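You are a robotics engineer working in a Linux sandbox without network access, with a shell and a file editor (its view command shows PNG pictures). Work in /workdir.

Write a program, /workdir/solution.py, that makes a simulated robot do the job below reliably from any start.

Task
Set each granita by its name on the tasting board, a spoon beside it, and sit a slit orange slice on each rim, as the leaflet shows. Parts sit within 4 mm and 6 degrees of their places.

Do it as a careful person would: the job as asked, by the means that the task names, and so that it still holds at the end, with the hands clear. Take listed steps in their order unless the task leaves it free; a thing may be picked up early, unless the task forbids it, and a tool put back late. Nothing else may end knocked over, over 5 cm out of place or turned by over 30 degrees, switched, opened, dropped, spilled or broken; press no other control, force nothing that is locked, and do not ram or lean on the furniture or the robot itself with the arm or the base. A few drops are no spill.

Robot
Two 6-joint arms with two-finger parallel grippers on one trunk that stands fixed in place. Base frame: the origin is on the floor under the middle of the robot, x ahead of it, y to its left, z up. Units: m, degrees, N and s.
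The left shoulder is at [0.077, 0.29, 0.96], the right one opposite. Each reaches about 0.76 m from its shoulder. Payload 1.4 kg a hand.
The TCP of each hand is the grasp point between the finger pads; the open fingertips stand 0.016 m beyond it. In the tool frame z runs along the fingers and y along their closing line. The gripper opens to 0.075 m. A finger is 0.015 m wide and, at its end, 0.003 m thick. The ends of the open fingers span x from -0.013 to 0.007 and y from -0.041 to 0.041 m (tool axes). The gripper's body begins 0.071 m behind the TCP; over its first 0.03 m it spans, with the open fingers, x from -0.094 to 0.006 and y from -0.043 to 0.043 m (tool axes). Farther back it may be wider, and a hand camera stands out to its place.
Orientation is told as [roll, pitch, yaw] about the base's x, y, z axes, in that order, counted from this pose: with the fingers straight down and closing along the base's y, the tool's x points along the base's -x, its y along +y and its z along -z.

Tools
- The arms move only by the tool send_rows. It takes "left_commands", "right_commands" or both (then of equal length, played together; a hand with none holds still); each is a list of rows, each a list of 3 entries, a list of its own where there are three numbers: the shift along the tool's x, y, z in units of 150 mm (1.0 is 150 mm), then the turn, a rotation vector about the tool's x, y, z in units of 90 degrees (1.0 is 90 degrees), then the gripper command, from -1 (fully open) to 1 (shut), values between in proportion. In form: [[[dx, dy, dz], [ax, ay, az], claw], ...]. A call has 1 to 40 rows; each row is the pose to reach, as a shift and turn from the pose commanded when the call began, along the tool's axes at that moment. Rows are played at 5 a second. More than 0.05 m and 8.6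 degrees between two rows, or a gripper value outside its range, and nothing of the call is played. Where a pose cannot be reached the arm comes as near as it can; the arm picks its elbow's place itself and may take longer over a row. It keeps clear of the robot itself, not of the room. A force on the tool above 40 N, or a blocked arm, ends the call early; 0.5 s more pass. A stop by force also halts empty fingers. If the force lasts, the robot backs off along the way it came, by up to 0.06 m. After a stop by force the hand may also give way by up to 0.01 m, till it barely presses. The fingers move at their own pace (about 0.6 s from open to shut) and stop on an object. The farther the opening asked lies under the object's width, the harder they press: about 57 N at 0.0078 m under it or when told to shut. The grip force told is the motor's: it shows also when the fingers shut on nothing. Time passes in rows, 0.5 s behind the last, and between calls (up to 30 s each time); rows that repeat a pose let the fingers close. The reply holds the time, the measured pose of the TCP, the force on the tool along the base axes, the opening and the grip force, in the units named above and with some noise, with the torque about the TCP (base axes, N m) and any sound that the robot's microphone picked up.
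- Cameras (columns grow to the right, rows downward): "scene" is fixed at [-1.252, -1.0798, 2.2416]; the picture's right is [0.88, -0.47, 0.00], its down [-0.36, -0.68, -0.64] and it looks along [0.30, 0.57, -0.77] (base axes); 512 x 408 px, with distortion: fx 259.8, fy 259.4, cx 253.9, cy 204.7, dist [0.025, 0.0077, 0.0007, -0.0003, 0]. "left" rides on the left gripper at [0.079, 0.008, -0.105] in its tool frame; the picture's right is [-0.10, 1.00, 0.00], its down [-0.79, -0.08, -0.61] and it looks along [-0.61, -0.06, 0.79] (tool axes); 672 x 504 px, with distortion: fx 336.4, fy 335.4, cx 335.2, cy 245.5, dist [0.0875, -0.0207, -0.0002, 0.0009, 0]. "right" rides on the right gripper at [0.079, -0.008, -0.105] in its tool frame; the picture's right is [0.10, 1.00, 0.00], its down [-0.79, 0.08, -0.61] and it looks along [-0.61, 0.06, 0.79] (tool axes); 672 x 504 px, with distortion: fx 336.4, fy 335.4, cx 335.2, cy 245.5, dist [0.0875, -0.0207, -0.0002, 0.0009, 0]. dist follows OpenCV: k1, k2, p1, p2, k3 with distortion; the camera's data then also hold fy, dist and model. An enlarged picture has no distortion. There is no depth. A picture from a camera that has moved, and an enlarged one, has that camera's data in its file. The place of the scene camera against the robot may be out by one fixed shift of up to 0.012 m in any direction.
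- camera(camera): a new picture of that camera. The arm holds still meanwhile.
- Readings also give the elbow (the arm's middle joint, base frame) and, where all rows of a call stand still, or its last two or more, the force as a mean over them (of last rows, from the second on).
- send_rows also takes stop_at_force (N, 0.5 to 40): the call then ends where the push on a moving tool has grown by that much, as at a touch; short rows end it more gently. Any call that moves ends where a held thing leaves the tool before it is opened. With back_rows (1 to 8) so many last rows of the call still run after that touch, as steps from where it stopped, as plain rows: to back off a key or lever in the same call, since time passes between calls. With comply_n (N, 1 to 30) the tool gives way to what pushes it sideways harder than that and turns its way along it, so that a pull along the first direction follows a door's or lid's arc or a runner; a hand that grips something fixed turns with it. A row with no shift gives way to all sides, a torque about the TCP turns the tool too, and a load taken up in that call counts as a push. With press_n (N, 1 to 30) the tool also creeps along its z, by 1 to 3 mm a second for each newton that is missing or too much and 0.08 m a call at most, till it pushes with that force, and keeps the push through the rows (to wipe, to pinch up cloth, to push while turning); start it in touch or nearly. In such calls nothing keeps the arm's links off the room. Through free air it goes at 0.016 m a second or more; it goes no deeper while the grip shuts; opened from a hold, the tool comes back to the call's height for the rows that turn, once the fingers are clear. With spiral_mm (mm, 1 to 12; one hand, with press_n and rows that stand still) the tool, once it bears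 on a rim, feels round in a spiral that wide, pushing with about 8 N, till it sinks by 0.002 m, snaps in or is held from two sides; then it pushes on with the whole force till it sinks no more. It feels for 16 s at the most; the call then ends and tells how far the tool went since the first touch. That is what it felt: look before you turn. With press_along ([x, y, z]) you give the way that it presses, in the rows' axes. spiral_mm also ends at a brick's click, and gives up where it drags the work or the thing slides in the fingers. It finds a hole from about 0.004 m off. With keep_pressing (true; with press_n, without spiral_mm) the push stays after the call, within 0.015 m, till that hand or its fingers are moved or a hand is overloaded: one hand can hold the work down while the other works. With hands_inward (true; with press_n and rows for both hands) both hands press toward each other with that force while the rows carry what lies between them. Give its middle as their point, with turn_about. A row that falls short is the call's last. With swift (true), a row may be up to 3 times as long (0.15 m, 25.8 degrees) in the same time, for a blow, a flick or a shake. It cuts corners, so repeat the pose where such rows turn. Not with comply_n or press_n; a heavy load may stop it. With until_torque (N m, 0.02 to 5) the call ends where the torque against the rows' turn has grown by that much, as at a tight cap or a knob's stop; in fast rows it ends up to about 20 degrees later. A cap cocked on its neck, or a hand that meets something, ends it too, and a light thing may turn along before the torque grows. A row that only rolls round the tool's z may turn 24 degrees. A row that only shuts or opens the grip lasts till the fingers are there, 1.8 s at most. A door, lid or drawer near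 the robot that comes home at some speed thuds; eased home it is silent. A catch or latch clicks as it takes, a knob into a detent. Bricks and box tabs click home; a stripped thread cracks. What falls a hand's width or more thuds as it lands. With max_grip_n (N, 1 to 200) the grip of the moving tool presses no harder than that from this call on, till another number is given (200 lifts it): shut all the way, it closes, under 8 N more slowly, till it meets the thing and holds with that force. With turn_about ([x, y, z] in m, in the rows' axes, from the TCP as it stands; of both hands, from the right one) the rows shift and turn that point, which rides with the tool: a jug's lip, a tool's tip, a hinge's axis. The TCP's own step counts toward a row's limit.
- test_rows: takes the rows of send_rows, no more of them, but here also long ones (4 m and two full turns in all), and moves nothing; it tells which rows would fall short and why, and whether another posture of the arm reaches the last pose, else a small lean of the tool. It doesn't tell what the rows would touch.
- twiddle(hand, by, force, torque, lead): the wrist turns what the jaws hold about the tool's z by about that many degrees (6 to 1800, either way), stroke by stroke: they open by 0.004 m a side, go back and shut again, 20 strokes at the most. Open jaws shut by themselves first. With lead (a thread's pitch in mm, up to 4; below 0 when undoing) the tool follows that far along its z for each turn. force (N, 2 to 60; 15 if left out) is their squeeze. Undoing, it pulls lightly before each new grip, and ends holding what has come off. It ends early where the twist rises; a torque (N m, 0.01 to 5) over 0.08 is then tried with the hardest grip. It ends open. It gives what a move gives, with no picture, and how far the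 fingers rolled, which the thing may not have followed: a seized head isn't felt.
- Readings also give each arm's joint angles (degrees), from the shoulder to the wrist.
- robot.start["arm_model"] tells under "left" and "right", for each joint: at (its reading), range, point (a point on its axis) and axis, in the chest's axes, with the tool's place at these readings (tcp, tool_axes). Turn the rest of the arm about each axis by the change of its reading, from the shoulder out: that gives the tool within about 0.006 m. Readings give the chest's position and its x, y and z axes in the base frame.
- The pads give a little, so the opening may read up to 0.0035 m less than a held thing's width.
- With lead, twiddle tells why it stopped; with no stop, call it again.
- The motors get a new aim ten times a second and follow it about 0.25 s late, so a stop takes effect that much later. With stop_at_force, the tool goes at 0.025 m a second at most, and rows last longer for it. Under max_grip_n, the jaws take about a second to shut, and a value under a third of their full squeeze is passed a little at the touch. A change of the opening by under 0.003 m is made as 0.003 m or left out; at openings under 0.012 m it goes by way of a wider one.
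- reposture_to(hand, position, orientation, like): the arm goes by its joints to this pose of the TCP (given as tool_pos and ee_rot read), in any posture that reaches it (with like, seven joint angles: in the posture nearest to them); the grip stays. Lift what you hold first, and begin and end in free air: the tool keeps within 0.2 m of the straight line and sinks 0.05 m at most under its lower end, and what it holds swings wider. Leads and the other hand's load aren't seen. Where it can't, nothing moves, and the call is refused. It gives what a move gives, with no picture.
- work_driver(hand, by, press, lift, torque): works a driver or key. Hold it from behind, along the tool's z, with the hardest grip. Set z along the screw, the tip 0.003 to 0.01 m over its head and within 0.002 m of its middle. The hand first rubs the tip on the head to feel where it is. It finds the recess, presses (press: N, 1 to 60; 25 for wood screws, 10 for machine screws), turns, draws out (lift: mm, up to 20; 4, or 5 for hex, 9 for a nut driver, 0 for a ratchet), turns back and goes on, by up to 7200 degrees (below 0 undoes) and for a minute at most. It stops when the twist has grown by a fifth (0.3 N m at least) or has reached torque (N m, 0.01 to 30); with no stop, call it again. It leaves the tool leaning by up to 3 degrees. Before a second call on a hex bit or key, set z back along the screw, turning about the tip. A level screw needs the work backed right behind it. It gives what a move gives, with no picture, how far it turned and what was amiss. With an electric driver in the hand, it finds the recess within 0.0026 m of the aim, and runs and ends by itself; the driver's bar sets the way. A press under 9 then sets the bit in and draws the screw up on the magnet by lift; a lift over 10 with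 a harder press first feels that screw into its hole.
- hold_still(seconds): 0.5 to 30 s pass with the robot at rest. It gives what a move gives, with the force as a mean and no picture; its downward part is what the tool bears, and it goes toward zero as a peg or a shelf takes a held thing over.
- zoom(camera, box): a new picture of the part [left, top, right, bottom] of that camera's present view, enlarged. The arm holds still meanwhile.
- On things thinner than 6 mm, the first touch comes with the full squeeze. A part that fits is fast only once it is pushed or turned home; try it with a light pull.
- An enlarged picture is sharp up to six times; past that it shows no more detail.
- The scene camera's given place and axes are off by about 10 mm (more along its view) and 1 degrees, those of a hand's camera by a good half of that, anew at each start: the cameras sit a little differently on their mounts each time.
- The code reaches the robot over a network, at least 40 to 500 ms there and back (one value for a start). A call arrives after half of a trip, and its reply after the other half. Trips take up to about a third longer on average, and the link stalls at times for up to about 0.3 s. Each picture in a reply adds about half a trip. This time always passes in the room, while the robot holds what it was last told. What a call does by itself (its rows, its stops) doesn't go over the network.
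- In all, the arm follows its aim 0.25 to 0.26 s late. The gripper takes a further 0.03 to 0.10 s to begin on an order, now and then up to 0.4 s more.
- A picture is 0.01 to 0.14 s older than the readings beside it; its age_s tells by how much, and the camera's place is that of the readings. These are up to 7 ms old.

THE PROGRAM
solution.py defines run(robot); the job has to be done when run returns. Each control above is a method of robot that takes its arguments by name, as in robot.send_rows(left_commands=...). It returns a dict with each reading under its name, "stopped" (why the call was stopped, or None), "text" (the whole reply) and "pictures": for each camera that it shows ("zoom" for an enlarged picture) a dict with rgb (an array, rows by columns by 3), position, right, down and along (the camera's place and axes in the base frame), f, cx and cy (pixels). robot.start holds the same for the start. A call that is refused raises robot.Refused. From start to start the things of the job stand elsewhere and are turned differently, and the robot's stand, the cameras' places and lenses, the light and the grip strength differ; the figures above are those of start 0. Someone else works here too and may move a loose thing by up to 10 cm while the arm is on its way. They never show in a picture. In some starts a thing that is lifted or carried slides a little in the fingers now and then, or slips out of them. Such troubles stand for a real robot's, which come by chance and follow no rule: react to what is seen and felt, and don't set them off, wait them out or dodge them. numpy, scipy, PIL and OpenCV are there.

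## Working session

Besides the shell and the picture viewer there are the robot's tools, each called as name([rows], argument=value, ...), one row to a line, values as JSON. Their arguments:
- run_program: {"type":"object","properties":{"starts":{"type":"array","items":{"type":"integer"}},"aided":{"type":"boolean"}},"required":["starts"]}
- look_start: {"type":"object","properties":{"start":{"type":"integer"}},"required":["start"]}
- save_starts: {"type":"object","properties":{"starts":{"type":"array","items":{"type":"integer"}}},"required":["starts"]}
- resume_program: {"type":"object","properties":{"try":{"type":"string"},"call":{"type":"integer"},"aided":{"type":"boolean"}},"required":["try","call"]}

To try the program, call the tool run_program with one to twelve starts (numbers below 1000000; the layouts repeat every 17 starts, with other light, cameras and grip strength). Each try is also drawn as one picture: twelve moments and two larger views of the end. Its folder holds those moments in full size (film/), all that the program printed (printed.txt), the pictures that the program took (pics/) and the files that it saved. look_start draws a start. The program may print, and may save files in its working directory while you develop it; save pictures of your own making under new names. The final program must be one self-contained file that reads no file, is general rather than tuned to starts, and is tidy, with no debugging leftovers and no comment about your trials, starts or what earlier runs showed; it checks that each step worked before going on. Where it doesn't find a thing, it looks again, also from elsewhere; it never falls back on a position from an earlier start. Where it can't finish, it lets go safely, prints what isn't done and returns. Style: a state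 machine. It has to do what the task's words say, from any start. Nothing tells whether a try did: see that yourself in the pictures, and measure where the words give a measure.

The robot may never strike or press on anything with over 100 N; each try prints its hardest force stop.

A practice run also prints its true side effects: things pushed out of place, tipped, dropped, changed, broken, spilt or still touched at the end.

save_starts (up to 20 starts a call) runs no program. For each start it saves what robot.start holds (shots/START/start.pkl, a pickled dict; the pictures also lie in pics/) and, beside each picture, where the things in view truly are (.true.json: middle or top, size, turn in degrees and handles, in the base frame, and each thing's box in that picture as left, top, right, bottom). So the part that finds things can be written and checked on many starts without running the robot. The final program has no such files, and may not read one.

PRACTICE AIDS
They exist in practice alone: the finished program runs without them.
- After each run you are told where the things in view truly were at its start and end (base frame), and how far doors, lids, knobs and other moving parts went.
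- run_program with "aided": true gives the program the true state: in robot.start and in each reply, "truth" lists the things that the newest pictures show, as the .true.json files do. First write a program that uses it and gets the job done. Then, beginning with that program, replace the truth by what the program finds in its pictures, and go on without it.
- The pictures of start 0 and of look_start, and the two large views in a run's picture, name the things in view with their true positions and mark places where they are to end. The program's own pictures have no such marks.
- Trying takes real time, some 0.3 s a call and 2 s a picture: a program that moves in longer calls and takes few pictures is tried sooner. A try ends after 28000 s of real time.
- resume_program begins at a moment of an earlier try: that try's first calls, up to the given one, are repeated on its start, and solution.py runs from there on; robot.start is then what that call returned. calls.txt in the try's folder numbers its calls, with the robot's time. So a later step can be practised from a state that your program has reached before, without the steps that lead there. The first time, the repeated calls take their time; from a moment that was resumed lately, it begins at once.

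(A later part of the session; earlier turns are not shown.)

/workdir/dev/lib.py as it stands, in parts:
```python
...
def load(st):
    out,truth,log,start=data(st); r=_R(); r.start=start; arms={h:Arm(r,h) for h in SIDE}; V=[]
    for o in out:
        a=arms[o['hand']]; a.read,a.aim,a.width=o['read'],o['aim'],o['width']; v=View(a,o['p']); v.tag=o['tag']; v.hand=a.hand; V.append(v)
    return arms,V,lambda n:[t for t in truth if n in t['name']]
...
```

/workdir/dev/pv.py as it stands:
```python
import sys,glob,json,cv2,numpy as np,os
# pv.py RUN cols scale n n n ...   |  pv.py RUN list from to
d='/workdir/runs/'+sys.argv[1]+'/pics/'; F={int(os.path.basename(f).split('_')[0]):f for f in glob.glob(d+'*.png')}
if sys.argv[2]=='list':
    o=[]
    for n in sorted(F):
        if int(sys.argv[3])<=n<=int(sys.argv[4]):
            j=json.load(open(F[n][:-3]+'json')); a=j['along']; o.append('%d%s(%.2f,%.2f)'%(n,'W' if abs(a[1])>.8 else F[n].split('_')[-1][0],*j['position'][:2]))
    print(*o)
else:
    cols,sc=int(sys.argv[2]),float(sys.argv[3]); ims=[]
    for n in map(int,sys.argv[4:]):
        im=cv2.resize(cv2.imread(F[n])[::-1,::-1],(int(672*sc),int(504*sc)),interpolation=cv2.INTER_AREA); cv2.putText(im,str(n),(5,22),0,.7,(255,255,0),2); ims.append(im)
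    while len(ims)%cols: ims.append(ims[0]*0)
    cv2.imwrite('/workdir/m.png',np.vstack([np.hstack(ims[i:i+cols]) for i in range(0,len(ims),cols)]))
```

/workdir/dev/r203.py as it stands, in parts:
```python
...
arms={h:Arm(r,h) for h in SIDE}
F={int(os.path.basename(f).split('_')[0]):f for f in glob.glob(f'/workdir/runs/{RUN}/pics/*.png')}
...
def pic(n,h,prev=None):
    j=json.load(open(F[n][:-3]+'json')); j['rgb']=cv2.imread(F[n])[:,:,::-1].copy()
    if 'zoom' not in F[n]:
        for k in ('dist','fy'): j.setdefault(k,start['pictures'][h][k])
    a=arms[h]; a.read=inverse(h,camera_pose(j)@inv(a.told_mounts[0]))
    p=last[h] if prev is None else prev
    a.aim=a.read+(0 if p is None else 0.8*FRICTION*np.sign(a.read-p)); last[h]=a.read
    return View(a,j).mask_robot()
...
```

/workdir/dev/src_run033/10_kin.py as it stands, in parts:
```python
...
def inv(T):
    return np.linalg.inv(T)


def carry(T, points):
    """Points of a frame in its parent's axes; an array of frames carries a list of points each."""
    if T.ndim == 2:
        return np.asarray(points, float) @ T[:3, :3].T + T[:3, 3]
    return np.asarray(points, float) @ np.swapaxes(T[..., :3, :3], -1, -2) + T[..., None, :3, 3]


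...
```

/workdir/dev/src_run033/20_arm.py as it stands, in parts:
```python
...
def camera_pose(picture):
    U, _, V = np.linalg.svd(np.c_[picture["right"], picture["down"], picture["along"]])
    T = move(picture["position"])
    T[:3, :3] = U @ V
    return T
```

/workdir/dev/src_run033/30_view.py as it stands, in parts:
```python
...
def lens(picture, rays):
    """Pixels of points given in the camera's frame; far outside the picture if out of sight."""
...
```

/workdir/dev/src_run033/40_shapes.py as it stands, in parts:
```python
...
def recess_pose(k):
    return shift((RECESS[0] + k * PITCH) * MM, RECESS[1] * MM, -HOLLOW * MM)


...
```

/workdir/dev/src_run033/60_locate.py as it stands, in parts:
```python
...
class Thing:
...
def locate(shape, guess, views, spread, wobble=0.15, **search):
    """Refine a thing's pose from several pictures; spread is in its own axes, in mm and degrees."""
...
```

View /workdir/m.png

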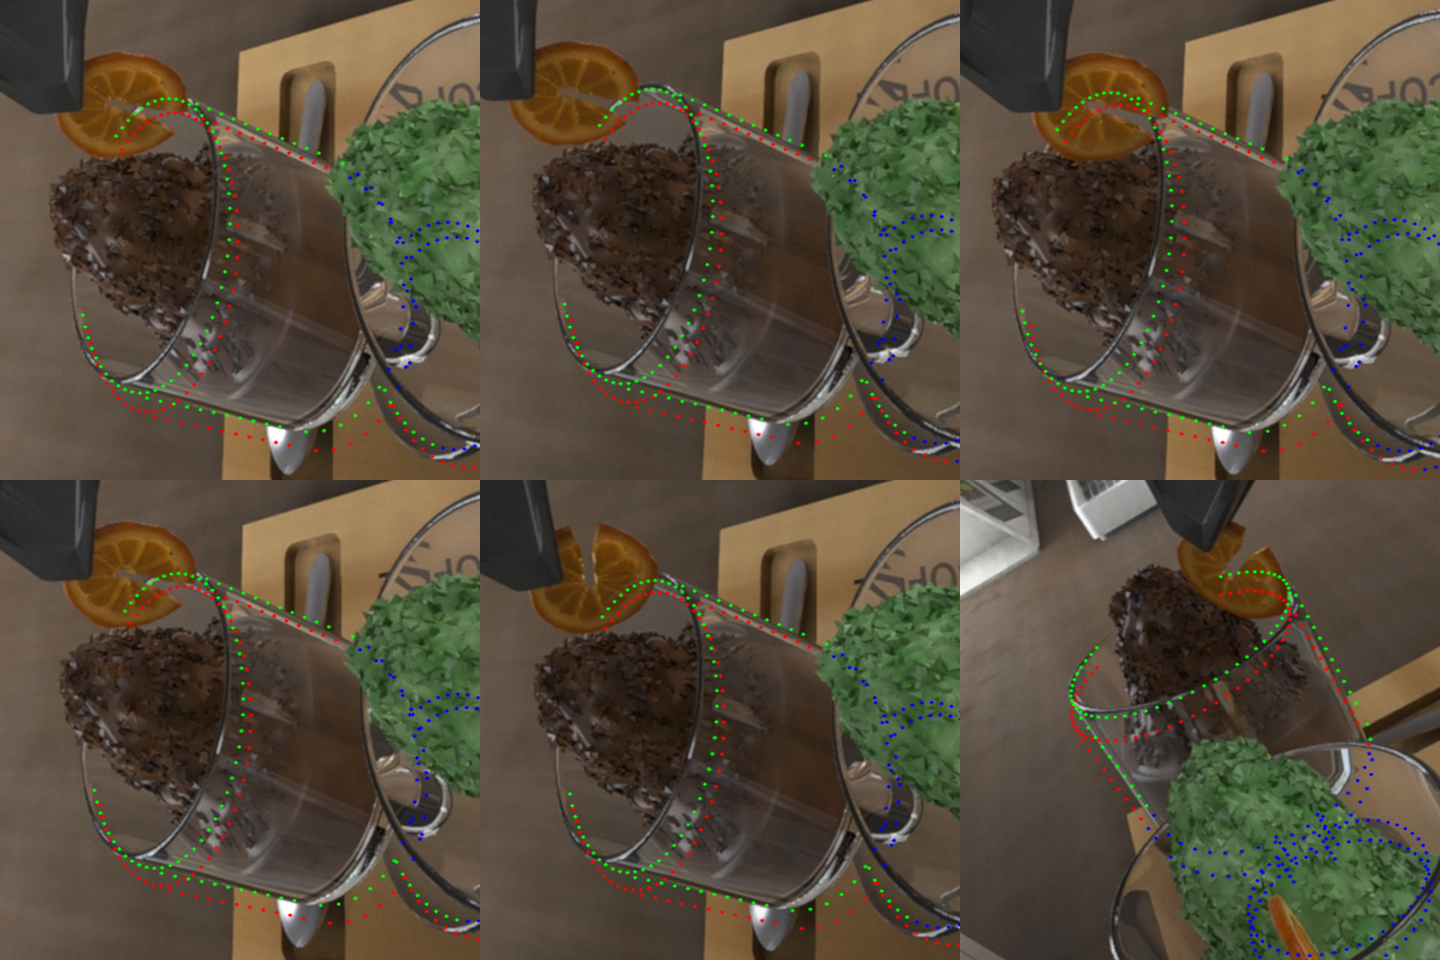

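```bash
cd /workdir && cat dev/e033.txt | cut -d'|' -f1,3; python3 dev/pv.py 033_start203 list 330 632; cat > dev/r203c.py <<'E'
__name__='x'; exec(open('/workdir/dev/r203.py').read())
cal,B=pickle.load(open('/workdir/dev/c203.pkl','rb'))
for h,a in arms.items(): a.__dict__.update(cal[h])
G=[Thing('glass',B@recess_pose(k)) for k in range(4)]
for n in sorted(F):
    if not 330<n<1100 or 'zoom' not in F[n]: continue
    j=json.load(open(F[n][:-3]+'json'))
    T=inv(camera_pose(j))@G[3].pose; uv=lens(j,carry(T,[0,0,.06]))
    if not (200<uv[0]<470 and 120<uv[1]<380): continue
    h='left' if j['along'][1]<-.6 and j['position'][1]>0 else 'right'
    v=pic(n,h)
    pose,fit=locate(glass_edges,G[3].pose,[v],[4,4,2.5,2.5,2.5,.01]); print(n,h,fit.x[:5],round(fit.match,2),round(fit.seen,2))
E
python3 dev/r203c.py | head -50
```

```text
200|648 141 651 26 654 -92 656 -207
201|648 55 653 -63 658 -178 663 -295
202|708 188 708 71 706 -45 706 -159
203|654 136 655 21 657 -95 658 -211
204|653 92 653 -25 655 -142 656 -256
205|620 -82 538 -164 457 -247 377 -329
206|643 134 645 19 646 -99 648 -214
207|695 87 701 -29 706 -146 712 -262
208|657 93 657 -22 657 -139 656 -255
209|657 36 658 -81 660 -197 662 -313
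210|657 128 659 12 660 -105 662 -220
211|661 143 661 27 661 -89 662 -205
336z(0.39,0.29) 341W(0.40,-0.10) 361z(0.36,-0.26) 363z(0.28,-0.20) 365z(0.51,-0.46) 367z(0.46,-0.36) 369z(0.35,-0.26) 371z(0.29,-0.15) 375z(0.33,-0.21) 382z(0.34,-0.22) 388r(0.53,-0.24) 406r(0.54,-0.27) 407z(0.54,-0.27) 410r(0.46,-0.15) 411z(0.46,-0.15) 413z(0.38,-0.44) 415z(0.37,-0.29) 420z(0.39,-0.38) 428z(0.39,-0.38) 434W(0.55,0.05) 437W(0.55,0.05) 455l(0.52,0.13) 456z(0.52,0.13) 459l(0.48,0.24) 460z(0.48,0.24) 463z(0.61,0.24) 466z(0.52,0.36) 471z(0.59,0.32) 480z(0.58,0.32) 486l(0.54,0.09) 506l(0.50,0.02) 507z(0.50,0.02) 510l(0.51,0.16) 511z(0.51,0.16) 515z(0.51,-0.45) 517z(0.46,-0.35) 521z(0.50,-0.45) 530z(0.50,-0.45) 539r(0.52,-0.12) 558r(0.54,-0.20) 559z(0.54,-0.20) 562r(0.45,-0.08) 563z(0.45,-0.08) 566z(0.37,0.09) 569W(0.37,0.30) 574z(0.33,0.09) 588W(0.61,0.30) 590z(0.36,0.02) 597z(0.36,0.02) 599z(0.36,0.02) 601z(0.36,0.02) 609z(0.58,0.27) 612z(0.46,0.12) 616z(0.50,0.10) 627z(0.62,0.28) 630z(0.46,0.17)
382 right [-7.86  0.75 -0.52  0.56 -0.28] 0.28 0.67
407 right [-3.59  0.33  1.17  0.14 -1.2 ] 0.54 1.0
411 right [-1.68  2.57  3.91  3.85  1.96] 0.62 1.0
588 left [ 0.99  5.91  0.61 -2.76  1.99] 0.3 1.0
654 right [1.91 2.51 2.3  3.95 1.86] 0.68 0.55
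658 left [ 1.6  -0.25  1.73  3.59  1.65] 0.48 1.0
667 left [ 3.88 -1.73  1.95  4.02  1.59] 0.48 1.0
670 left [6.43 0.22 0.4  3.69 1.99] 0.45 1.0
680 right [-1.82  1.85  0.69  3.93  1.83] 0.65 0.51
685 left [ 3.78 -0.98  2.9   4.12  1.89] 0.48 1.0
919 right [1.35 2.35 1.7  4.21 1.18] 0.62 0.76
923 left [ 3.35 -1.96  2.44  3.86  1.63] 0.47 1.0
928 right [0.08 2.57 3.75 3.82 1.29] 0.58 0.78
931 left [0.32 0.16 2.5  4.05 2.54] 0.4 1.0
935 left [ 1.41 -0.03  4.52  4.05  1.95] 0.38 1.0
939 left [-0.19  1.59  1.49  3.05  4.06] 0.33 1.0
944 left [0.42 1.21 0.63 3.98 2.63] 0.35 1.0
947 left [-1.91  2.96  3.15  3.92  3.65] 0.39 1.0
956 left [ 2.57 -0.08  4.72  3.81  1.17] 0.39 1.0
958 left [-2.31  0.79  0.64  3.56  1.96] 0.36 1.0
963 left [ 0.03  1.91 -1.32  3.08  1.55] 0.38 1.0
976 right [ 2.11  1.76  2.37  3.75 -1.68] 0.62 0.8
980 left [ 3.73 -1.5   1.14  3.47  1.91] 0.36 1.0
985 left [ 0.41 -0.01  1.67  0.08  0.7 ] 0.38 1.0
1031 right [ 4.5  -0.77 -1.57 -0.5  -0.36] 0.63 0.67
1035 left [ 5.27 -3.19  1.2   0.2   0.52] 0.47 1.0
1039 left [ 2.63 -2.76  0.82 -0.42  0.1 ] 0.46 1.0
1043 left [ 3.65 -2.14  0.27 -0.15 -0.48] 0.47 1.0
1045 left [ 4.47 -3.3   1.28 -0.28  0.28] 0.48 1.0
1050 left [ 1.84 -1.97  1.6  -0.65 -0.02] 0.45 1.0
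1054 left [ 2.67 -1.96  1.12 -0.44 -0.4 ] 0.44 1.0
1056 left [ 4.32 -3.96  1.97 -0.43 -0.1 ] 0.48 1.0
1059 left [ 2.45 -2.06  0.75 -0.55  0.12] 0.48 1.0
1063 left [ 1.99 -1.17  0.14 -0.68  0.01] 0.47 1.0
1067 left [ 2.3  -2.02  1.07 -0.73  0.2 ] 0.47 1.0
1076 left [ 2.29 -1.6   0.59 -0.64  0.26] 0.45 1.0
1085 right [ 2.76  2.11  1.41 -0.   -0.44] 0.56 0.84
1089 left [ 0.97 -0.79  0.14 -0.04  1.74] 0.4 1.0
1098 left [ 0.8   0.28  1.4  -0.24  0.95] 0.4 1.0
```

```bash
cd /workdir; cat dev/log.py; cat src/75_plan.py; cat dev/t16.py | head -40; ls runs | tail -40 | tr '\n' ' '
```

```text
import pickle,sys,time
np.set_printoptions(precision=1,suppress=True,linewidth=170)
LOG=dict(views=[],moves=[],truth={},calls=0,fits=[]); OUT=open('log.txt','w')
def say(*a): print(*a,file=OUT,flush=True)
CAL='offset gain droop wind_up base mount'.split()
def patch(owner,name):
    def deco(f):
        old=owner[name] if isinstance(owner,dict) else getattr(owner,name)
        new=functools.wraps(old)(lambda *a,**k:f(old,*a,**k))
        owner.__setitem__(name,new) if isinstance(owner,dict) else setattr(owner,name,new)
    return deco
@patch(View,'__init__')
def _(old,s,arm,p):
    old(s,arm,p); s.n=len(LOG['views']); LOG['views'].append(dict(hand=arm.hand,p=dict(p,rgb=cv2.imencode('.png',p['rgb'])[1].ravel()),read=arm.read.copy(),aim=arm.aim.copy(),width=arm.width,trim=arm.trim.copy(),tag=LOG.get('tag'),truth=dict(LOG['truth']),call=LOG['calls']))
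@patch(Arm,'follow')
def _(old,s,path,learn=0.,urge=0.):
    b=s.joints(); r=old(s,path,learn,urge); LOG['moves'].append(dict(tag=LOG.get('tag'),hand=s.hand,before=b,goal=np.array(path[-1]),n=len(path),after=s.joints(),aim=s.aim.copy(),read=s.read.copy(),sag=s.sag.copy(),friction=s.friction.copy(),way=s.way.copy(),weight=s.weight,learn=learn,call=LOG['calls'])); return r
@patch(Arm,'settle')
def _(old,s,goal,*a,**k):
    P=k.get('point',np.eye(4)); A=k.get('axes',np.eye(4))[:3,:3]; n=LOG['calls']; e=gap(goal,s.tool()@P); r=old(s,goal,*a,**k); f=gap(goal,s.tool()@P)
    say('      ~',sys._getframe(3).f_code.co_name,e[:3]@A,'>',f[:3]@A,f[3:],LOG['calls']-n); return r
@patch(Arm,'grip')
def _(old,s,*a): old(s,*a); say('   grip w%.1f f%.1f'%(s.width/MM,s.squeeze))
NAME=dict(spoon='tasting spoon',glass='granita',slice='slit',rail='garnish rail',rest='spoon rest')
def truth(n): return [t for t in LOG['truth'].values() if n in t['name']]
def rel(kind,P):
    B=JOB.board.pose; L=inv(B)@P; c=carry(L,[0,0,dict(spoon=.004,glass=.053,rail=.017,rest=.007).get(kind,0)])/MM
    s='%s yaw%.1f tilt%.1f'%(c,bearing(L[:3,0]),np.degrees(np.arccos(L[2,2])))+(' roll%.1f'%np.degrees(np.arcsin(L[2,0])))*(kind=='slice')
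    if truth('tasting board') and kind in NAME:
        b=truth('tasting board')[0]; I=inv(move(b['centre'][:2]+[.768])@rz(b['yaw']))
        for t in sorted(truth(NAME[kind]),key=lambda t:np.linalg.norm(carry(I,t['centre'])/MM-c))[:1]: s+=' | true %s y%d t%d'%(carry(I,t['centre'])/MM,wrap(t['yaw']-b['yaw']+180*(kind=='spoon')),t['tilt'])
    return s
@patch(globals(),'locate')
def _(old,shape,guess,views,spread,*a,**k):
    P,f=old(shape,guess,views,spread,*a,**k); who=sys._getframe(2).f_code.co_name
    if who in('locate_at_rest','anchor'): who=sys._getframe(3).f_code.co_name
    if who not in('weigh','weigh_slice') and spread[0] not in(5,7.5):
        kind=([n for n in EDGES if EDGES[n] is shape]+['slice'])[0]; LOG['fits'].append(dict(who=who,kind=kind,guess=guess,pose=P,views=[v.n for v in views],spread=spread,match=f.match,free=[np.packbits(v.free) for v in views]))
        say('  ',who,kind,[v.n for v in views],'m%.2f s%.2f'%(f.match,f.seen),f.x[:6],rel(kind,P) if kind!='board' else '')
    return P,f
@patch(Cell,'admit')
def _(old,s,finds):
    for sc,t in finds[:finds and s.lacks(finds[0][1].kind) and COUNT[finds[0][1].kind]+2 or 0]: say('    find',t.kind,t.flavour or '','%.2f'%sc,rel(t.kind,t.pose))
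    old(s,finds)
@patch(Cell,'post_watch')
def _(old,s,point,axis,el):
    r=old(s,point,axis,el); a=s.arm.partner; d=(a.tool()@a.mount)[:3,3]-point; say('   WATCH',r,a.hand,'off%.0f el%.0f d%.2f'%(np.degrees(np.arccos(abs(unit(d)@axis))),np.degrees(np.arcsin(unit(d)[2])),np.linalg.norm(d))); return r
for _n in 'survey take_stock choose pick lift transfer put push turn check review recover finish'.split():
    @patch(Job,_n)
    def _(old,s,n=_n):
        LOG['tag']=n+' '+(s.thing.kind if s.thing else ''); t=time.process_time()
        say(f"[{LOG['calls']}]",LOG['tag'],*([s.names.get(s.place,'berth'),s.arm.hand] if n=='pick' else []))
        try: return old(s)
        except Exception as e: say('!!!',repr(e)); raise
        finally:
            if n=='check': say('   ==>',s.names.get(s.place,'berth'),'DONE' if s.place in s.done else 'not done')
            if n=='take_stock': say('    known',dict(collections.Counter(t.kind for t in s.things)),'cpu%.0f'%(time.process_time()-t))
CAP=[1500,70]; T0=time.time()
class Capped(BaseException): pass
class Spy:
    def __init__(s,r): s.r=r; s.start=r.start; s.Refused=r.Refused; s.note(r.start)
    def note(s,r):
        LOG['last']=r; new=r.get('truth') or []
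        for t in new:
            one=not any(n in t['name'] for n in('tasting spoon','slice'))
            for k in [k for k,o in LOG['truth'].items() if o['name']==t['name'] and (one or np.linalg.norm(np.subtract(o['centre'],t['centre']))<.012)]:
                if one and not(JOB.held and JOB.held.flavour and JOB.held.flavour in t['name']) and np.linalg.norm(np.subtract(LOG['truth'][k]['centre'],t['centre'])[:2])>.003: say('   MOVED',t['name'],np.subtract(t['centre'],LOG['truth'][k]['centre'])/MM)
                del LOG['truth'][k]
        for t in new: LOG['truth'][(t['name'],*t['centre'])]=t
        for l in r.get('text','').split('\n'):
            if 'sound' in l.lower(): say('   SOUND',l[:150])
        return r
    def __getattr__(s,n):
        def f(**k):
            LOG['calls']+=1
            if LOG['calls']>CAP[0] or time.time()-T0>CAP[1]*60: raise Capped()
            return s.note(getattr(s.r,n)(**k))
        return f
def run(robot):
    global JOB
    robot=Spy(robot); JOB=c=Job(robot)
    try: c.run()
    except Capped: print('CAPPED',LOG['tag'],len(c.done))
    finally: pickle.dump(dict(views=LOG['views'],moves=LOG['moves'],fits=LOG['fits'],start=robot.start,board=c.board and c.board.pose,cal={a.hand:{k:getattr(a,k) for k in CAL} for a in c.arms}),open('log.pkl','wb'))


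# ---------------------------------------------------------------- choosing grips and the order of work

# Poses are those of the tool in a thing's frame, turns are the thing's symmetries, opening is the fingers' gap
# beside it, lift is how far it is raised and approach from how far the fingers come; force and weight are in N.
Grips = collections.namedtuple("Grips", "poses costs turns opening lift approach force weight")
RUN_UP = 12    # a push begins so many degrees of the rim behind the slice
TRAIL = 1.3    # degrees by which the hand's heading lags as it goes round a rim


def fingertip(tilt):
    """The tool tilted toward +x, with the lower corner of its fingertips at the origin."""
    return ry(-tilt) @ DOWN @ shift((np.interp(tilt, [-10, 10], [END_WIDTH, 0]) - FINGER_FACE) * MM, 0, -FINGER_END * MM)


def spoon_grips():
    """Across the handle's arch, from either end."""
    along, heading, tilt, lean, depth = combinations((-32, -20, -8), (0, 180), range(-30, 61, 6), (-10, 0, 10), (5.5, 4))
    poses = shift(along * MM, 0, 0.006) @ rz(heading) @ rx(lean) @ shift(0, 0, -depth * MM) @ fingertip(tilt)
    costs = ((along + 5) / 16) ** 2 + np.abs(lean) / 5 + np.maximum(0, tilt - 40) / 15 + np.maximum(0, 20 - tilt) / 40
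    return Grips(poses, costs + 1.5 * (5.5 - depth), np.eye(4)[None], 0.016, 0.02, 0.02, 25, 0.1)


def glass_grips():
    """A pinch on the wall at either side, between the rim and the granita."""
    side, tilt = combinations((1, -1), range(10, 71, 5))
    ahead, depth = np.interp(tilt, [15, 35, 50, 60, 70], [-6, -2.5, 1.5, 5, 9]), np.interp(tilt, [45, 60, 70], [14, 12, 10])
    poses = (shift(0, side * (RIM_RADIUS - 1) * MM, RIM_HEIGHT * MM) @ rx(-4 * side)
             @ shift(ahead * MM, 0, -depth * MM) @ fingertip(tilt))
    costs = np.interp(tilt, [10, 35, 55, 60, 65, 70], [1.2, 0, 1, 1.8, 4, 9])
    return Grips(poses, costs, rz(np.arange(0, 360, 8)), 0.014, 0.02, 0.03, 30, 1.8)


def slice_grips():
    """By the faces above the slit, since a grip across the peel would crush it."""
    tilt = np.arange(-20.0, 69, 4)
    poses = rx(-90) @ shift(-0.002, 0, 0.006) @ fingertip(tilt)
    return Grips(poses, np.abs(tilt - 25) / 30, ry(np.array([0, 180])), 0.012, 0.035, 0.03, 6, 0.0)


def rim_pushes():
    """Open fingers astride a glass's wall, with their ends square against a slice that is at its place."""
    tilt = np.arange(35.0, 76, 5)
    depth, slant = np.interp(tilt, [45, 50, 75], [10, 9.5, 4.4]), np.radians(tilt)
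    front = np.minimum(depth / np.tan(slant), END_WIDTH * np.cos(slant))
    poses = shift((1.5 - RIM_RADIUS) * MM, -(front + 4.5) * MM, (RIM_HEIGHT - depth) * MM) @ rz(90 - TRAIL) @ fingertip(tilt)
    return Grips(poses, np.abs(tilt - 45) / 15, np.eye(4)[None], 0.015, 0.0, 0.03, 0, 0.0)


PUSHES = rim_pushes()
GRIPS = {"spoon": spoon_grips(), "glass": glass_grips(), "slice": slice_grips()}


def backed_off(tools, by):
    """Tool poses moved as nearly upward as the fingers can go without crossing what is between them."""
    closing = tools[..., :3, 1]
    return move(by * unit(UP - closing * closing[..., 2:])) @ tools


def grip_costs(arm, grips, poses, things):
    """What each grip (rows) costs with a thing in each of some poses (columns)."""
    tools = poses[None] @ grips.poses[:, None]
    q = arm.solve(np.array([tools, backed_off(tools, grips.approach), shift(0, 0, grips.lift) @ tools]))
    costs = unsteadiness(arm, q).max(axis=0)
    room = np.where(np.isfinite(costs), 99.0, -9.0)
    for level in q:
        left = room > -2
        room[left] = np.minimum(room[left], clearance(arm, level[left], grips.opening, things))
    left = room > -2
    costs = np.where(left, costs + 3 * np.exp(-room / 2), np.inf)
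    costs[left] += 2.5 * (line_of_sight(arm, q[1][left], tools[left][:, :3, 3], things, 0.025) < 1)
    return costs + grips.costs[:, None] / 2


class Place(Thing):
    """Where a thing can rest on a support.

    Swings are angles round the support at which it may be set down instead, if the support is then turned.
    """

    def __init__(self, kind, support, local, flavour=None, swings=(0,)):
        self.kind, self.support, self.local, self.flavour, self.swings = kind, support, local, flavour, np.array(swings)

    @property
    def pose(self):
        return self.support.pose @ self.local

    def ends(self):
        """The poses in which a thing may be set down, and what each costs."""
        turns = GRIPS[self.kind].turns
        poses = (self.support.pose @ rz(self.swings) @ self.local)[:, None] @ turns
        return poses.reshape(-1, 4, 4), np.repeat(4 * (self.swings != 0) + self.swings / 10, len(turns))

    def blockers(self, things):
        points = carry(self.support.pose @ rz(self.swings) @ self.local, np.vstack([hull(self.kind), hull(self.kind) / 2]))
        return [thing for thing in things if thing.kind == self.kind and distance(points, [thing], 0).min() < 4]

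    def costs(self, arm, things):
        poses, extra = self.ends()
        return (grip_costs(arm, GRIPS[self.kind], poses, things) + extra).min(axis=1)


def spot_of(thing):
    return Place(thing.kind, Thing("table", np.eye(4)), thing.pose)


REGRIP = 7.0    # what it costs to set a thing down on the way
LATER = 120.0   # what it costs to leave a thing for which there is no way as yet


def next_move(arms, loose, places, berths, things, whim):
    """The thing to move, the place to take it to and the arm to do it, or None.

    The place is another's or a berth if the thing cannot get to its own in one grip. The choice looks ahead,
    so that the rest can be placed too. Whim gives a random cost to each grip of a thing that has given trouble.
    """
    def table(place, but):
        return np.array([place.costs(arm, [thing for thing in things if thing not in but]) for arm in arms])

    stops = places + berths
    blockers = [stop.blockers(things) for stop in stops]
    ends = np.array([table(stop, but) for stop, but in zip(stops, blockers)])
    hops = np.array([(end + ends).min(axis=(1, 2)) + REGRIP for end in ends])

    def ways(thing, grips, filled):
        """What it costs to bring a thing to each place (last axis), by its first stop and the arm that takes it there."""
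        free = np.array([but in ([], [thing]) and not stop.blockers(filled) for stop, but in zip(stops, blockers)])
        onward = csgraph.shortest_path(np.where(free[:, None], hops, np.inf))[:, None, :len(places)]
        return (grips + ends).min(axis=2)[..., None] + onward + [0 if place.flavour == thing.flavour else np.inf for place in places]

    later = {thing: table(spot_of(thing), loose) for thing in loose}
    options = []
    for thing in loose:
        now = ways(thing, table(spot_of(thing), [thing]) + whim(thing), [])
        now[[but not in ([], [thing]) for but in blockers]] = np.inf
        for k, place in enumerate(places):
            rest = [np.delete(ways(other, later[other], [place]).min(axis=(0, 1)), k) for other in loose if other is not thing]
            rest = np.minimum(np.reshape(rest, (len(loose) - 1, len(places) - 1)), LATER)
            stop, arm = np.unravel_index(now[..., k].argmin(), now.shape[:2])
            options.append((now[stop, arm, k] + rest[optimize.linear_sum_assignment(rest)].sum(), thing, stops[stop], arms[arm]))
    best = min(options, key=lambda option: option[0])
    return best[1:] if np.isfinite(best[0]) else None
import re,glob,numpy as np,sys
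np.set_printoptions(precision=2,suppress=True,linewidth=170)
K=('spoon','glass','slice');NOM=np.array([(-142,0,0),(-198,18,49),(-234.6,18,79)]);ALL=[]
for f in sorted(sum((glob.glob(f'runs/{r}_*/log.txt') for r in sys.argv[1:]),[])):
    X=[];last={}
    for l in open(f):
        m=re.search(r'(inspect|review) (spoon|glass|slice) \[\d+, [\d, ]+\] m(\S+) .*\] \[([^\]]*)\] yaw.*true \[([^\]]*)\]',l)
        if m:
            last=np.r_[np.array(m[4].split(),float),np.array(m[5].split(),float),K.index(m[2]),m[1]=='review']
            if m[1]=='review': X.append(last)
        if '==>' in l and 'DONE' in l: X.append(last)
    X=np.array(X); s=X[:,6]<2; d=(X[:,1]-X[:,4])[s]; a=np.linalg.lstsq(np.c_[X[s,3],np.eye(4)[(X[s,6]*2+X[s,7]).astype(int)]],d,rcond=None)[0][0]
    print(int(f.split('start')[1].split('/')[0])%17,'%.2f'%np.degrees(a),end='; ')
    X[:,4]+=a*X[:,3]; ALL.append(X)
X=np.vstack(ALL);print()
for k in range(3):
  for r in (0,1):
    Y=X[(X[:,6]==k)&(X[:,7]==r)]; N=NOM[k]+np.outer(np.round((Y[:,3]-NOM[k,0])/116),[116,0,0]); d=Y[:,:3]-Y[:,3:6]; e=Y[:,3:6]-N
    print(K[k],r,len(Y),'meas-true',d.mean(0),d.std(0),'true-nom',e.mean(0),e.std(0),np.sort(np.linalg.norm(e,axis=1))[-6:], np.sort(e[:,1])[[0,1,2,-3,-2,-1]])
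027_start76 028_start76 029_start76 030_start76 031_start105 031_start113 031_start84 031_start85 031_start90 031_start91 031_start92 031_start93 031_start94 031_start97 031_start98 031_start99 032_start101 032_start102 032_start103 032_start104 032_start107 032_start108 032_start110 032_start112 032_start115 032_start117 032_start122 032_start130 033_start200 033_start201 033_start202 033_start203 033_start204 033_start205 033_start206 033_start207 033_start208 033_start209 033_start210 033_start211 
```

```bash
cd /workdir && python3 dev/pv.py 033_start203 list 686 925
```

```text
691z(0.38,-0.02) 694W(0.43,0.35) 703W(0.46,-0.10) 705r(0.42,-0.02) 708r(0.36,0.00) 710r(0.51,-0.16) 712r(0.34,0.09) 715r(0.26,-0.07) 717r(0.24,-0.27) 719r(0.36,-0.39) 721r(0.41,-0.50) 723r(0.56,-0.42) 725r(0.65,-0.44) 730l(0.56,0.12) 732l(0.46,-0.07) 734l(0.38,0.08) 736l(0.36,0.22) 738l(0.35,0.37) 740l(0.55,0.45) 742l(0.52,0.40) 744l(0.61,0.34) 748z(0.39,0.05) 751W(0.39,0.27) 756z(0.34,0.06) 771W(0.61,0.18) 773z(0.33,-0.02) 775z(0.33,-0.02) 778z(0.33,-0.02) 782z(0.33,-0.02) 792z(0.59,0.13) 795z(0.46,0.01) 799z(0.51,-0.01) 810z(0.62,0.19) 813z(0.46,0.06) 817z(0.50,0.02) 828z(0.62,0.19) 831z(0.46,0.06) 833z(0.39,0.05) 836W(0.40,0.24) 841z(0.36,0.03) 854W(0.58,0.06) 856z(0.36,-0.22) 858z(0.36,-0.22) 862z(0.36,-0.22) 864z(0.36,-0.22) 876z(0.51,0.01) 879z(0.47,-0.15) 883z(0.52,-0.17) 893z(0.59,-0.15) 896z(0.47,-0.05) 898z(0.34,-0.03) 900W(0.47,-0.17) 904z(0.30,-0.05) 919z(0.53,-0.09) 923W(0.71,0.12)
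```

```bash
cd /workdir && cat > dev/t17.py <<'E'
import re,glob,numpy as np,sys
np.set_printoptions(precision=2,suppress=True,linewidth=170)
X=[]
for f in sorted(sum((glob.glob(f'runs/{r}_*/log.txt') for r in sys.argv[1:]),[])):
    last=None
    for l in open(f):
        m=re.search(r'(inspect|review) glass \[\d+, [\d, ]+\] m(\S+) .*\] \[([^\]]*)\] yaw\S+ tilt(\S+) .*true \[([^\]]*)\] y\S+ t(\S+)',l)
        if m:
            last=[float(m[4]),float(m[6]),float(m[3].split()[2]),float(m[5].split()[2]),float(m[2])]
            if m[1]=='review': X.append(last+[2])
        if '==>' in l and 'glass' in l:
            X.append(last+['DONE' in l])
            if last[0]>1.8 or last[1]>1 or 'DONE' not in l: print(f,l.strip(),last)
X=np.array(X)
for k in (1,2):
    Y=X[(X[:,5]==k)&(X[:,1]<=1)]; print(k,len(Y),np.sort(Y[:,0])[-12:],np.percentile(Y[:,0],[50,90]),Y[:,2].mean(),Y[:,2].std())
E
python3 dev/t17.py 020 021 022 023 031 032; python3 dev/pv.py 033_start203 4 .52 691 694 703 748 751 833 836 898 900 904 919 923
```

```text
runs/022_start67/log.txt ==> the raspberry glass not done [0.3, 0.0, 48.2, 49.0, 0.58]
runs/022_start68/log.txt ==> the raspberry glass not done [0.0, 0.0, 48.6, 49.0, 0.62]
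runs/022_start70/log.txt ==> the raspberry glass not done [0.1, 0.0, 48.5, 49.0, 0.6]
runs/022_start72/log.txt ==> the mint glass not done [5.9, 7.0, 51.3, 52.0, 0.66]
runs/022_start73/log.txt ==> the passion fruit glass not done [0.4, 0.0, 49.0, 49.0, 0.58]
runs/022_start75/log.txt ==> the raspberry glass not done [0.3, 0.0, 48.7, 49.0, 0.62]
runs/022_start75/log.txt ==> the raspberry glass not done [0.5, 0.0, 48.5, 49.0, 0.58]
runs/022_start78/log.txt ==> the mint glass not done [0.1, 0.0, 48.3, 49.0, 0.6]
runs/022_start78/log.txt ==> the mint glass not done [0.3, 0.0, 49.2, 49.0, 0.67]
runs/022_start78/log.txt ==> the passion fruit glass not done [4.6, 5.0, 50.9, 52.0, 0.6]
runs/022_start79/log.txt ==> the mint glass not done [0.4, 0.0, 48.7, 49.0, 0.66]
runs/022_start79/log.txt ==> the mint glass not done [0.2, 0.0, 49.2, 49.0, 0.59]
runs/022_start83/log.txt ==> the mint glass not done [0.2, 0.0, 49.0, 49.0, 0.68]
runs/031_start84/log.txt ==> the raspberry glass not done [0.4, 0.0, 48.4, 49.0, 0.64]
1 190 [0.7 0.7 0.7 0.7 0.7 0.8 0.8 0.8 0.9 0.9 0.9 1.3] [0.3  0.51] 48.66894736842105 0.37435410673574426
2 184 [0.7 0.7 0.7 0.7 0.7 0.7 0.8 0.8 0.8 0.8 1.8 1.8] [0.5 0.7] 48.32663043478261 0.3899519958581106
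```

View /workdir/m.png

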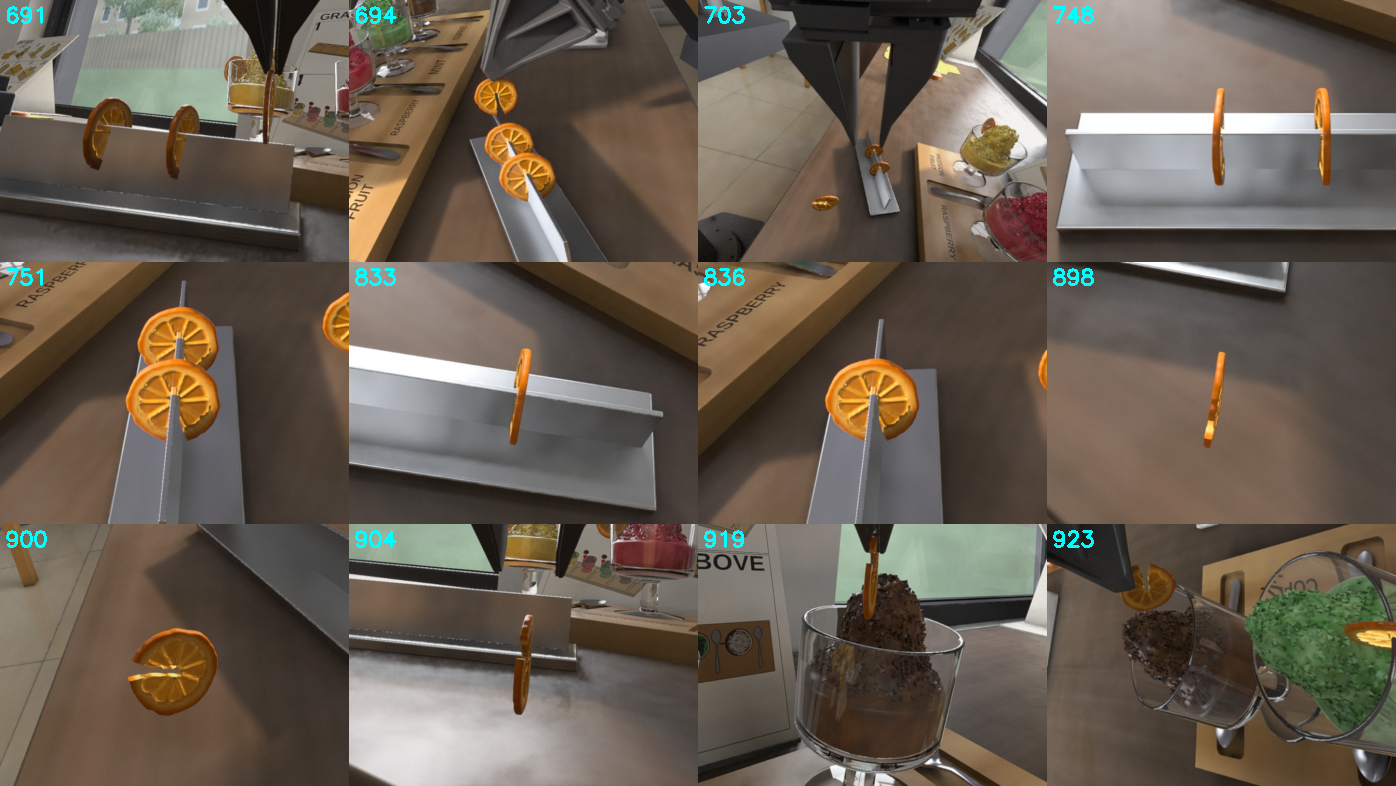

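```bash
cd /workdir && cat runs/02[0-3]_*/printed.txt runs/03[1-3]_*/printed.txt | grep -i "setback" | cut -c1-80 | sort | uniq -c | sort -rn; grep -l -i "slice" runs/02[0-3]_*/printed.txt runs/03[1-3]_*/printed.txt; python3 - <<'E'
import re,glob,numpy as np
np.set_printoptions(precision=2,suppress=True,linewidth=170)
D={}
for f in sorted(sum((glob.glob(f'/workdir/runs/{r}_*/log.txt') for r in ('022','023','031','032')),[])):
    for l in open(f):
        m=re.match(r'\s+(\w+) (\w+) \[[\d, ]+\] m(\S+) s(\S+) \[([^\]]*)\]',l)
        if m: D.setdefault((m[1],m[2]),[]).append([float(m[3]),float(m[4]),*map(float,m[5].split())])
for k,v in D.items():
    v=np.array(v); print(k,len(v),'match low',np.sort(v[:,0])[:6],'med',np.median(v[:,0]),'max|x|',np.abs(v[:,2:]).max(0))
E
```

```text
     12 Setback: a glass is not where it was expected
      9 Setback: a slice does not go onto the rim
      5 Setback: the right arm was stopped in row 4 (right hand): the arm was blocked; t
      4 Setback: a slice is not seen in the fingers
      3 Setback: the left arm was stopped in row 4 (left hand): the arm was blocked; the
      3 Setback: the glass is not where it was seen
      2 Setback: the right arm was stopped in row 11 (right hand): the held thing left t
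      1 Setback: the right arm was stopped in row 9 (right hand): the held thing left th
      1 Setback: the right arm was stopped in row 9 (right hand): the arm was blocked; t
      1 Setback: the right arm was stopped in row 8 (right hand): the held thing left th
      1 Setback: the right arm was stopped in row 8 (right hand): the arm was blocked; t
      1 Setback: the right arm was stopped in row 27 (right hand): the held thing left t
      1 Setback: the right arm was stopped in row 12 (right hand): the held thing left t
      1 Setback: the right arm was stopped in row 11 (right hand): the arm was blocked; 
      1 Setback: the right arm was stopped in row 10 (right hand): the held thing left t
      1 Setback: the right arm was stopped in row 10 (right hand): the arm was blocked; 
      1 Setback: the left arm was stopped in row 9 (left hand): the held thing left the 
      1 Setback: the left arm was stopped in row 4 (left hand): the held thing left the 
      1 Setback: the left arm was stopped in row 15 (left hand): the held thing left the
      1 Setback: the left arm was stopped in row 14 (left hand): the held thing left the
      1 Setback: the left arm was stopped in row 11 (left hand): the held thing left the
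      1 Setback: the left arm was stopped in row 10 (left hand): the held thing left the
      1 Setback: a spoon is not where it was expected
      1 Setback: a slice is not where it was expected
      1 Setback: a slice cannot be set down the way it is held
runs/023_start76/printed.txt
runs/031_start93/printed.txt
runs/033_start203/printed.txt
('fitted', 'board') 84 match low [0.53 0.61 0.63 0.63 0.64 0.65] med 0.81 max|x| [2.5 1.8 2.4 0.4 0.3 0.2]
('inspect', 'rest') 2 match low [0.62 0.66] med 0.64 max|x| [1.7 1.2 1.1 0.3 0.3 0.1]
('inspect', 'glass') 790 match low [0.08 0.08 0.1  0.1  0.1  0.11] med 0.66 max|x| [7.7 7.3 5.  4.2 5.2 0. ]
('inspect', 'spoon') 473 match low [0.27 0.28 0.28 0.29 0.29 0.3 ] med 0.84 max|x| [ 8.3  9.4  5.1 14.7  8.2  5.1]
('reach_for', 'spoon') 231 match low [0.69 0.72 0.73 0.74 0.74 0.74] med 0.81 max|x| [2.2 2.1 2.4 0.1 0.5 0.3]
('look_in_hand', 'spoon') 906 match low [0.31 0.35 0.38 0.4  0.42 0.43] med 0.87 max|x| [ 7.   3.4  8.7  8.  12.2  4.3]
('sight', 'board') 431 match low [0. 0. 0. 0. 0. 0.] med 0.8 max|x| [2.5 6.9 9.4 0.5 0.5 0.3]
('close_ups', 'board') 1290 match low [0.6  0.64 0.67 0.68 0.68 0.68] med 0.86 max|x| [3.2 4.4 3.8 0.8 0.5 0.4]
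('reach_for', 'glass') 482 match low [0.41 0.42 0.42 0.43 0.43 0.43] med 0.59 max|x| [4.2 3.7 4.5 0.5 0.8 0. ]
('look_in_hand', 'glass') 978 match low [0.25 0.31 0.31 0.33 0.33 0.37] med 0.56 max|x| [13.5  6.6 11.5  4.2  8.   0. ]
('inspect', 'slice') 620 match low [0.55 0.57 0.57 0.57 0.58 0.59] med 0.66 max|x| [ 3.1  3.9  4.5  0.  13.7  7. ]
('reach_for', 'slice') 184 match low [0.37 0.38 0.39 0.4  0.41 0.41] med 0.57 max|x| [0.  0.  2.7 0.3 0.3 0. ]
('hang', 'glass') 184 match low [0.47 0.47 0.48 0.49 0.5  0.5 ] med 0.6 max|x| [4.4 3.  3.3 0.5 0.4 0. ]
('watch', 'glass') 745 match low [0.47 0.48 0.49 0.49 0.49 0.5 ] med 0.6 max|x| [4.  5.  3.2 0.6 0.6 0. ]
('watch', 'slice') 745 match low [0.61 0.63 0.63 0.63 0.63 0.63] med 0.81 max|x| [4.9 6.6 0.2 0.2 1.3 2.7]
('close_ups', 'glass') 872 match low [0.51 0.53 0.54 0.56 0.56 0.56] med 0.68 max|x| [3.6 5.  3.8 0.7 0.7 0. ]
('review', 'spoon') 184 match low [0.23 0.26 0.69 0.7  0.7  0.7 ] med 0.77 max|x| [4.1 3.1 4.1 3.8 2.7 5. ]
('review', 'glass') 552 match low [0.54 0.54 0.54 0.55 0.55 0.57] med 0.67 max|x| [3.5 3.2 2.1 1.6 1.  0. ]
('review', 'slice') 184 match low [0.62 0.62 0.64 0.64 0.64 0.65] med 0.74 max|x| [2.7 2.6 4.2 0.  4.2 6.4]
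('inspect', 'rail') 22 match low [0.27 0.42 0.44 0.7  0.7  0.71] med 0.725 max|x| [2.7 7.8 2.7 0.9 0.4 1.6]
('sight', 'rest') 42 match low [0.   0.58 0.73 0.73 0.74 0.75] med 0.815 max|x| [4.  4.6 2.1 0.8 0.5 0.3]
```

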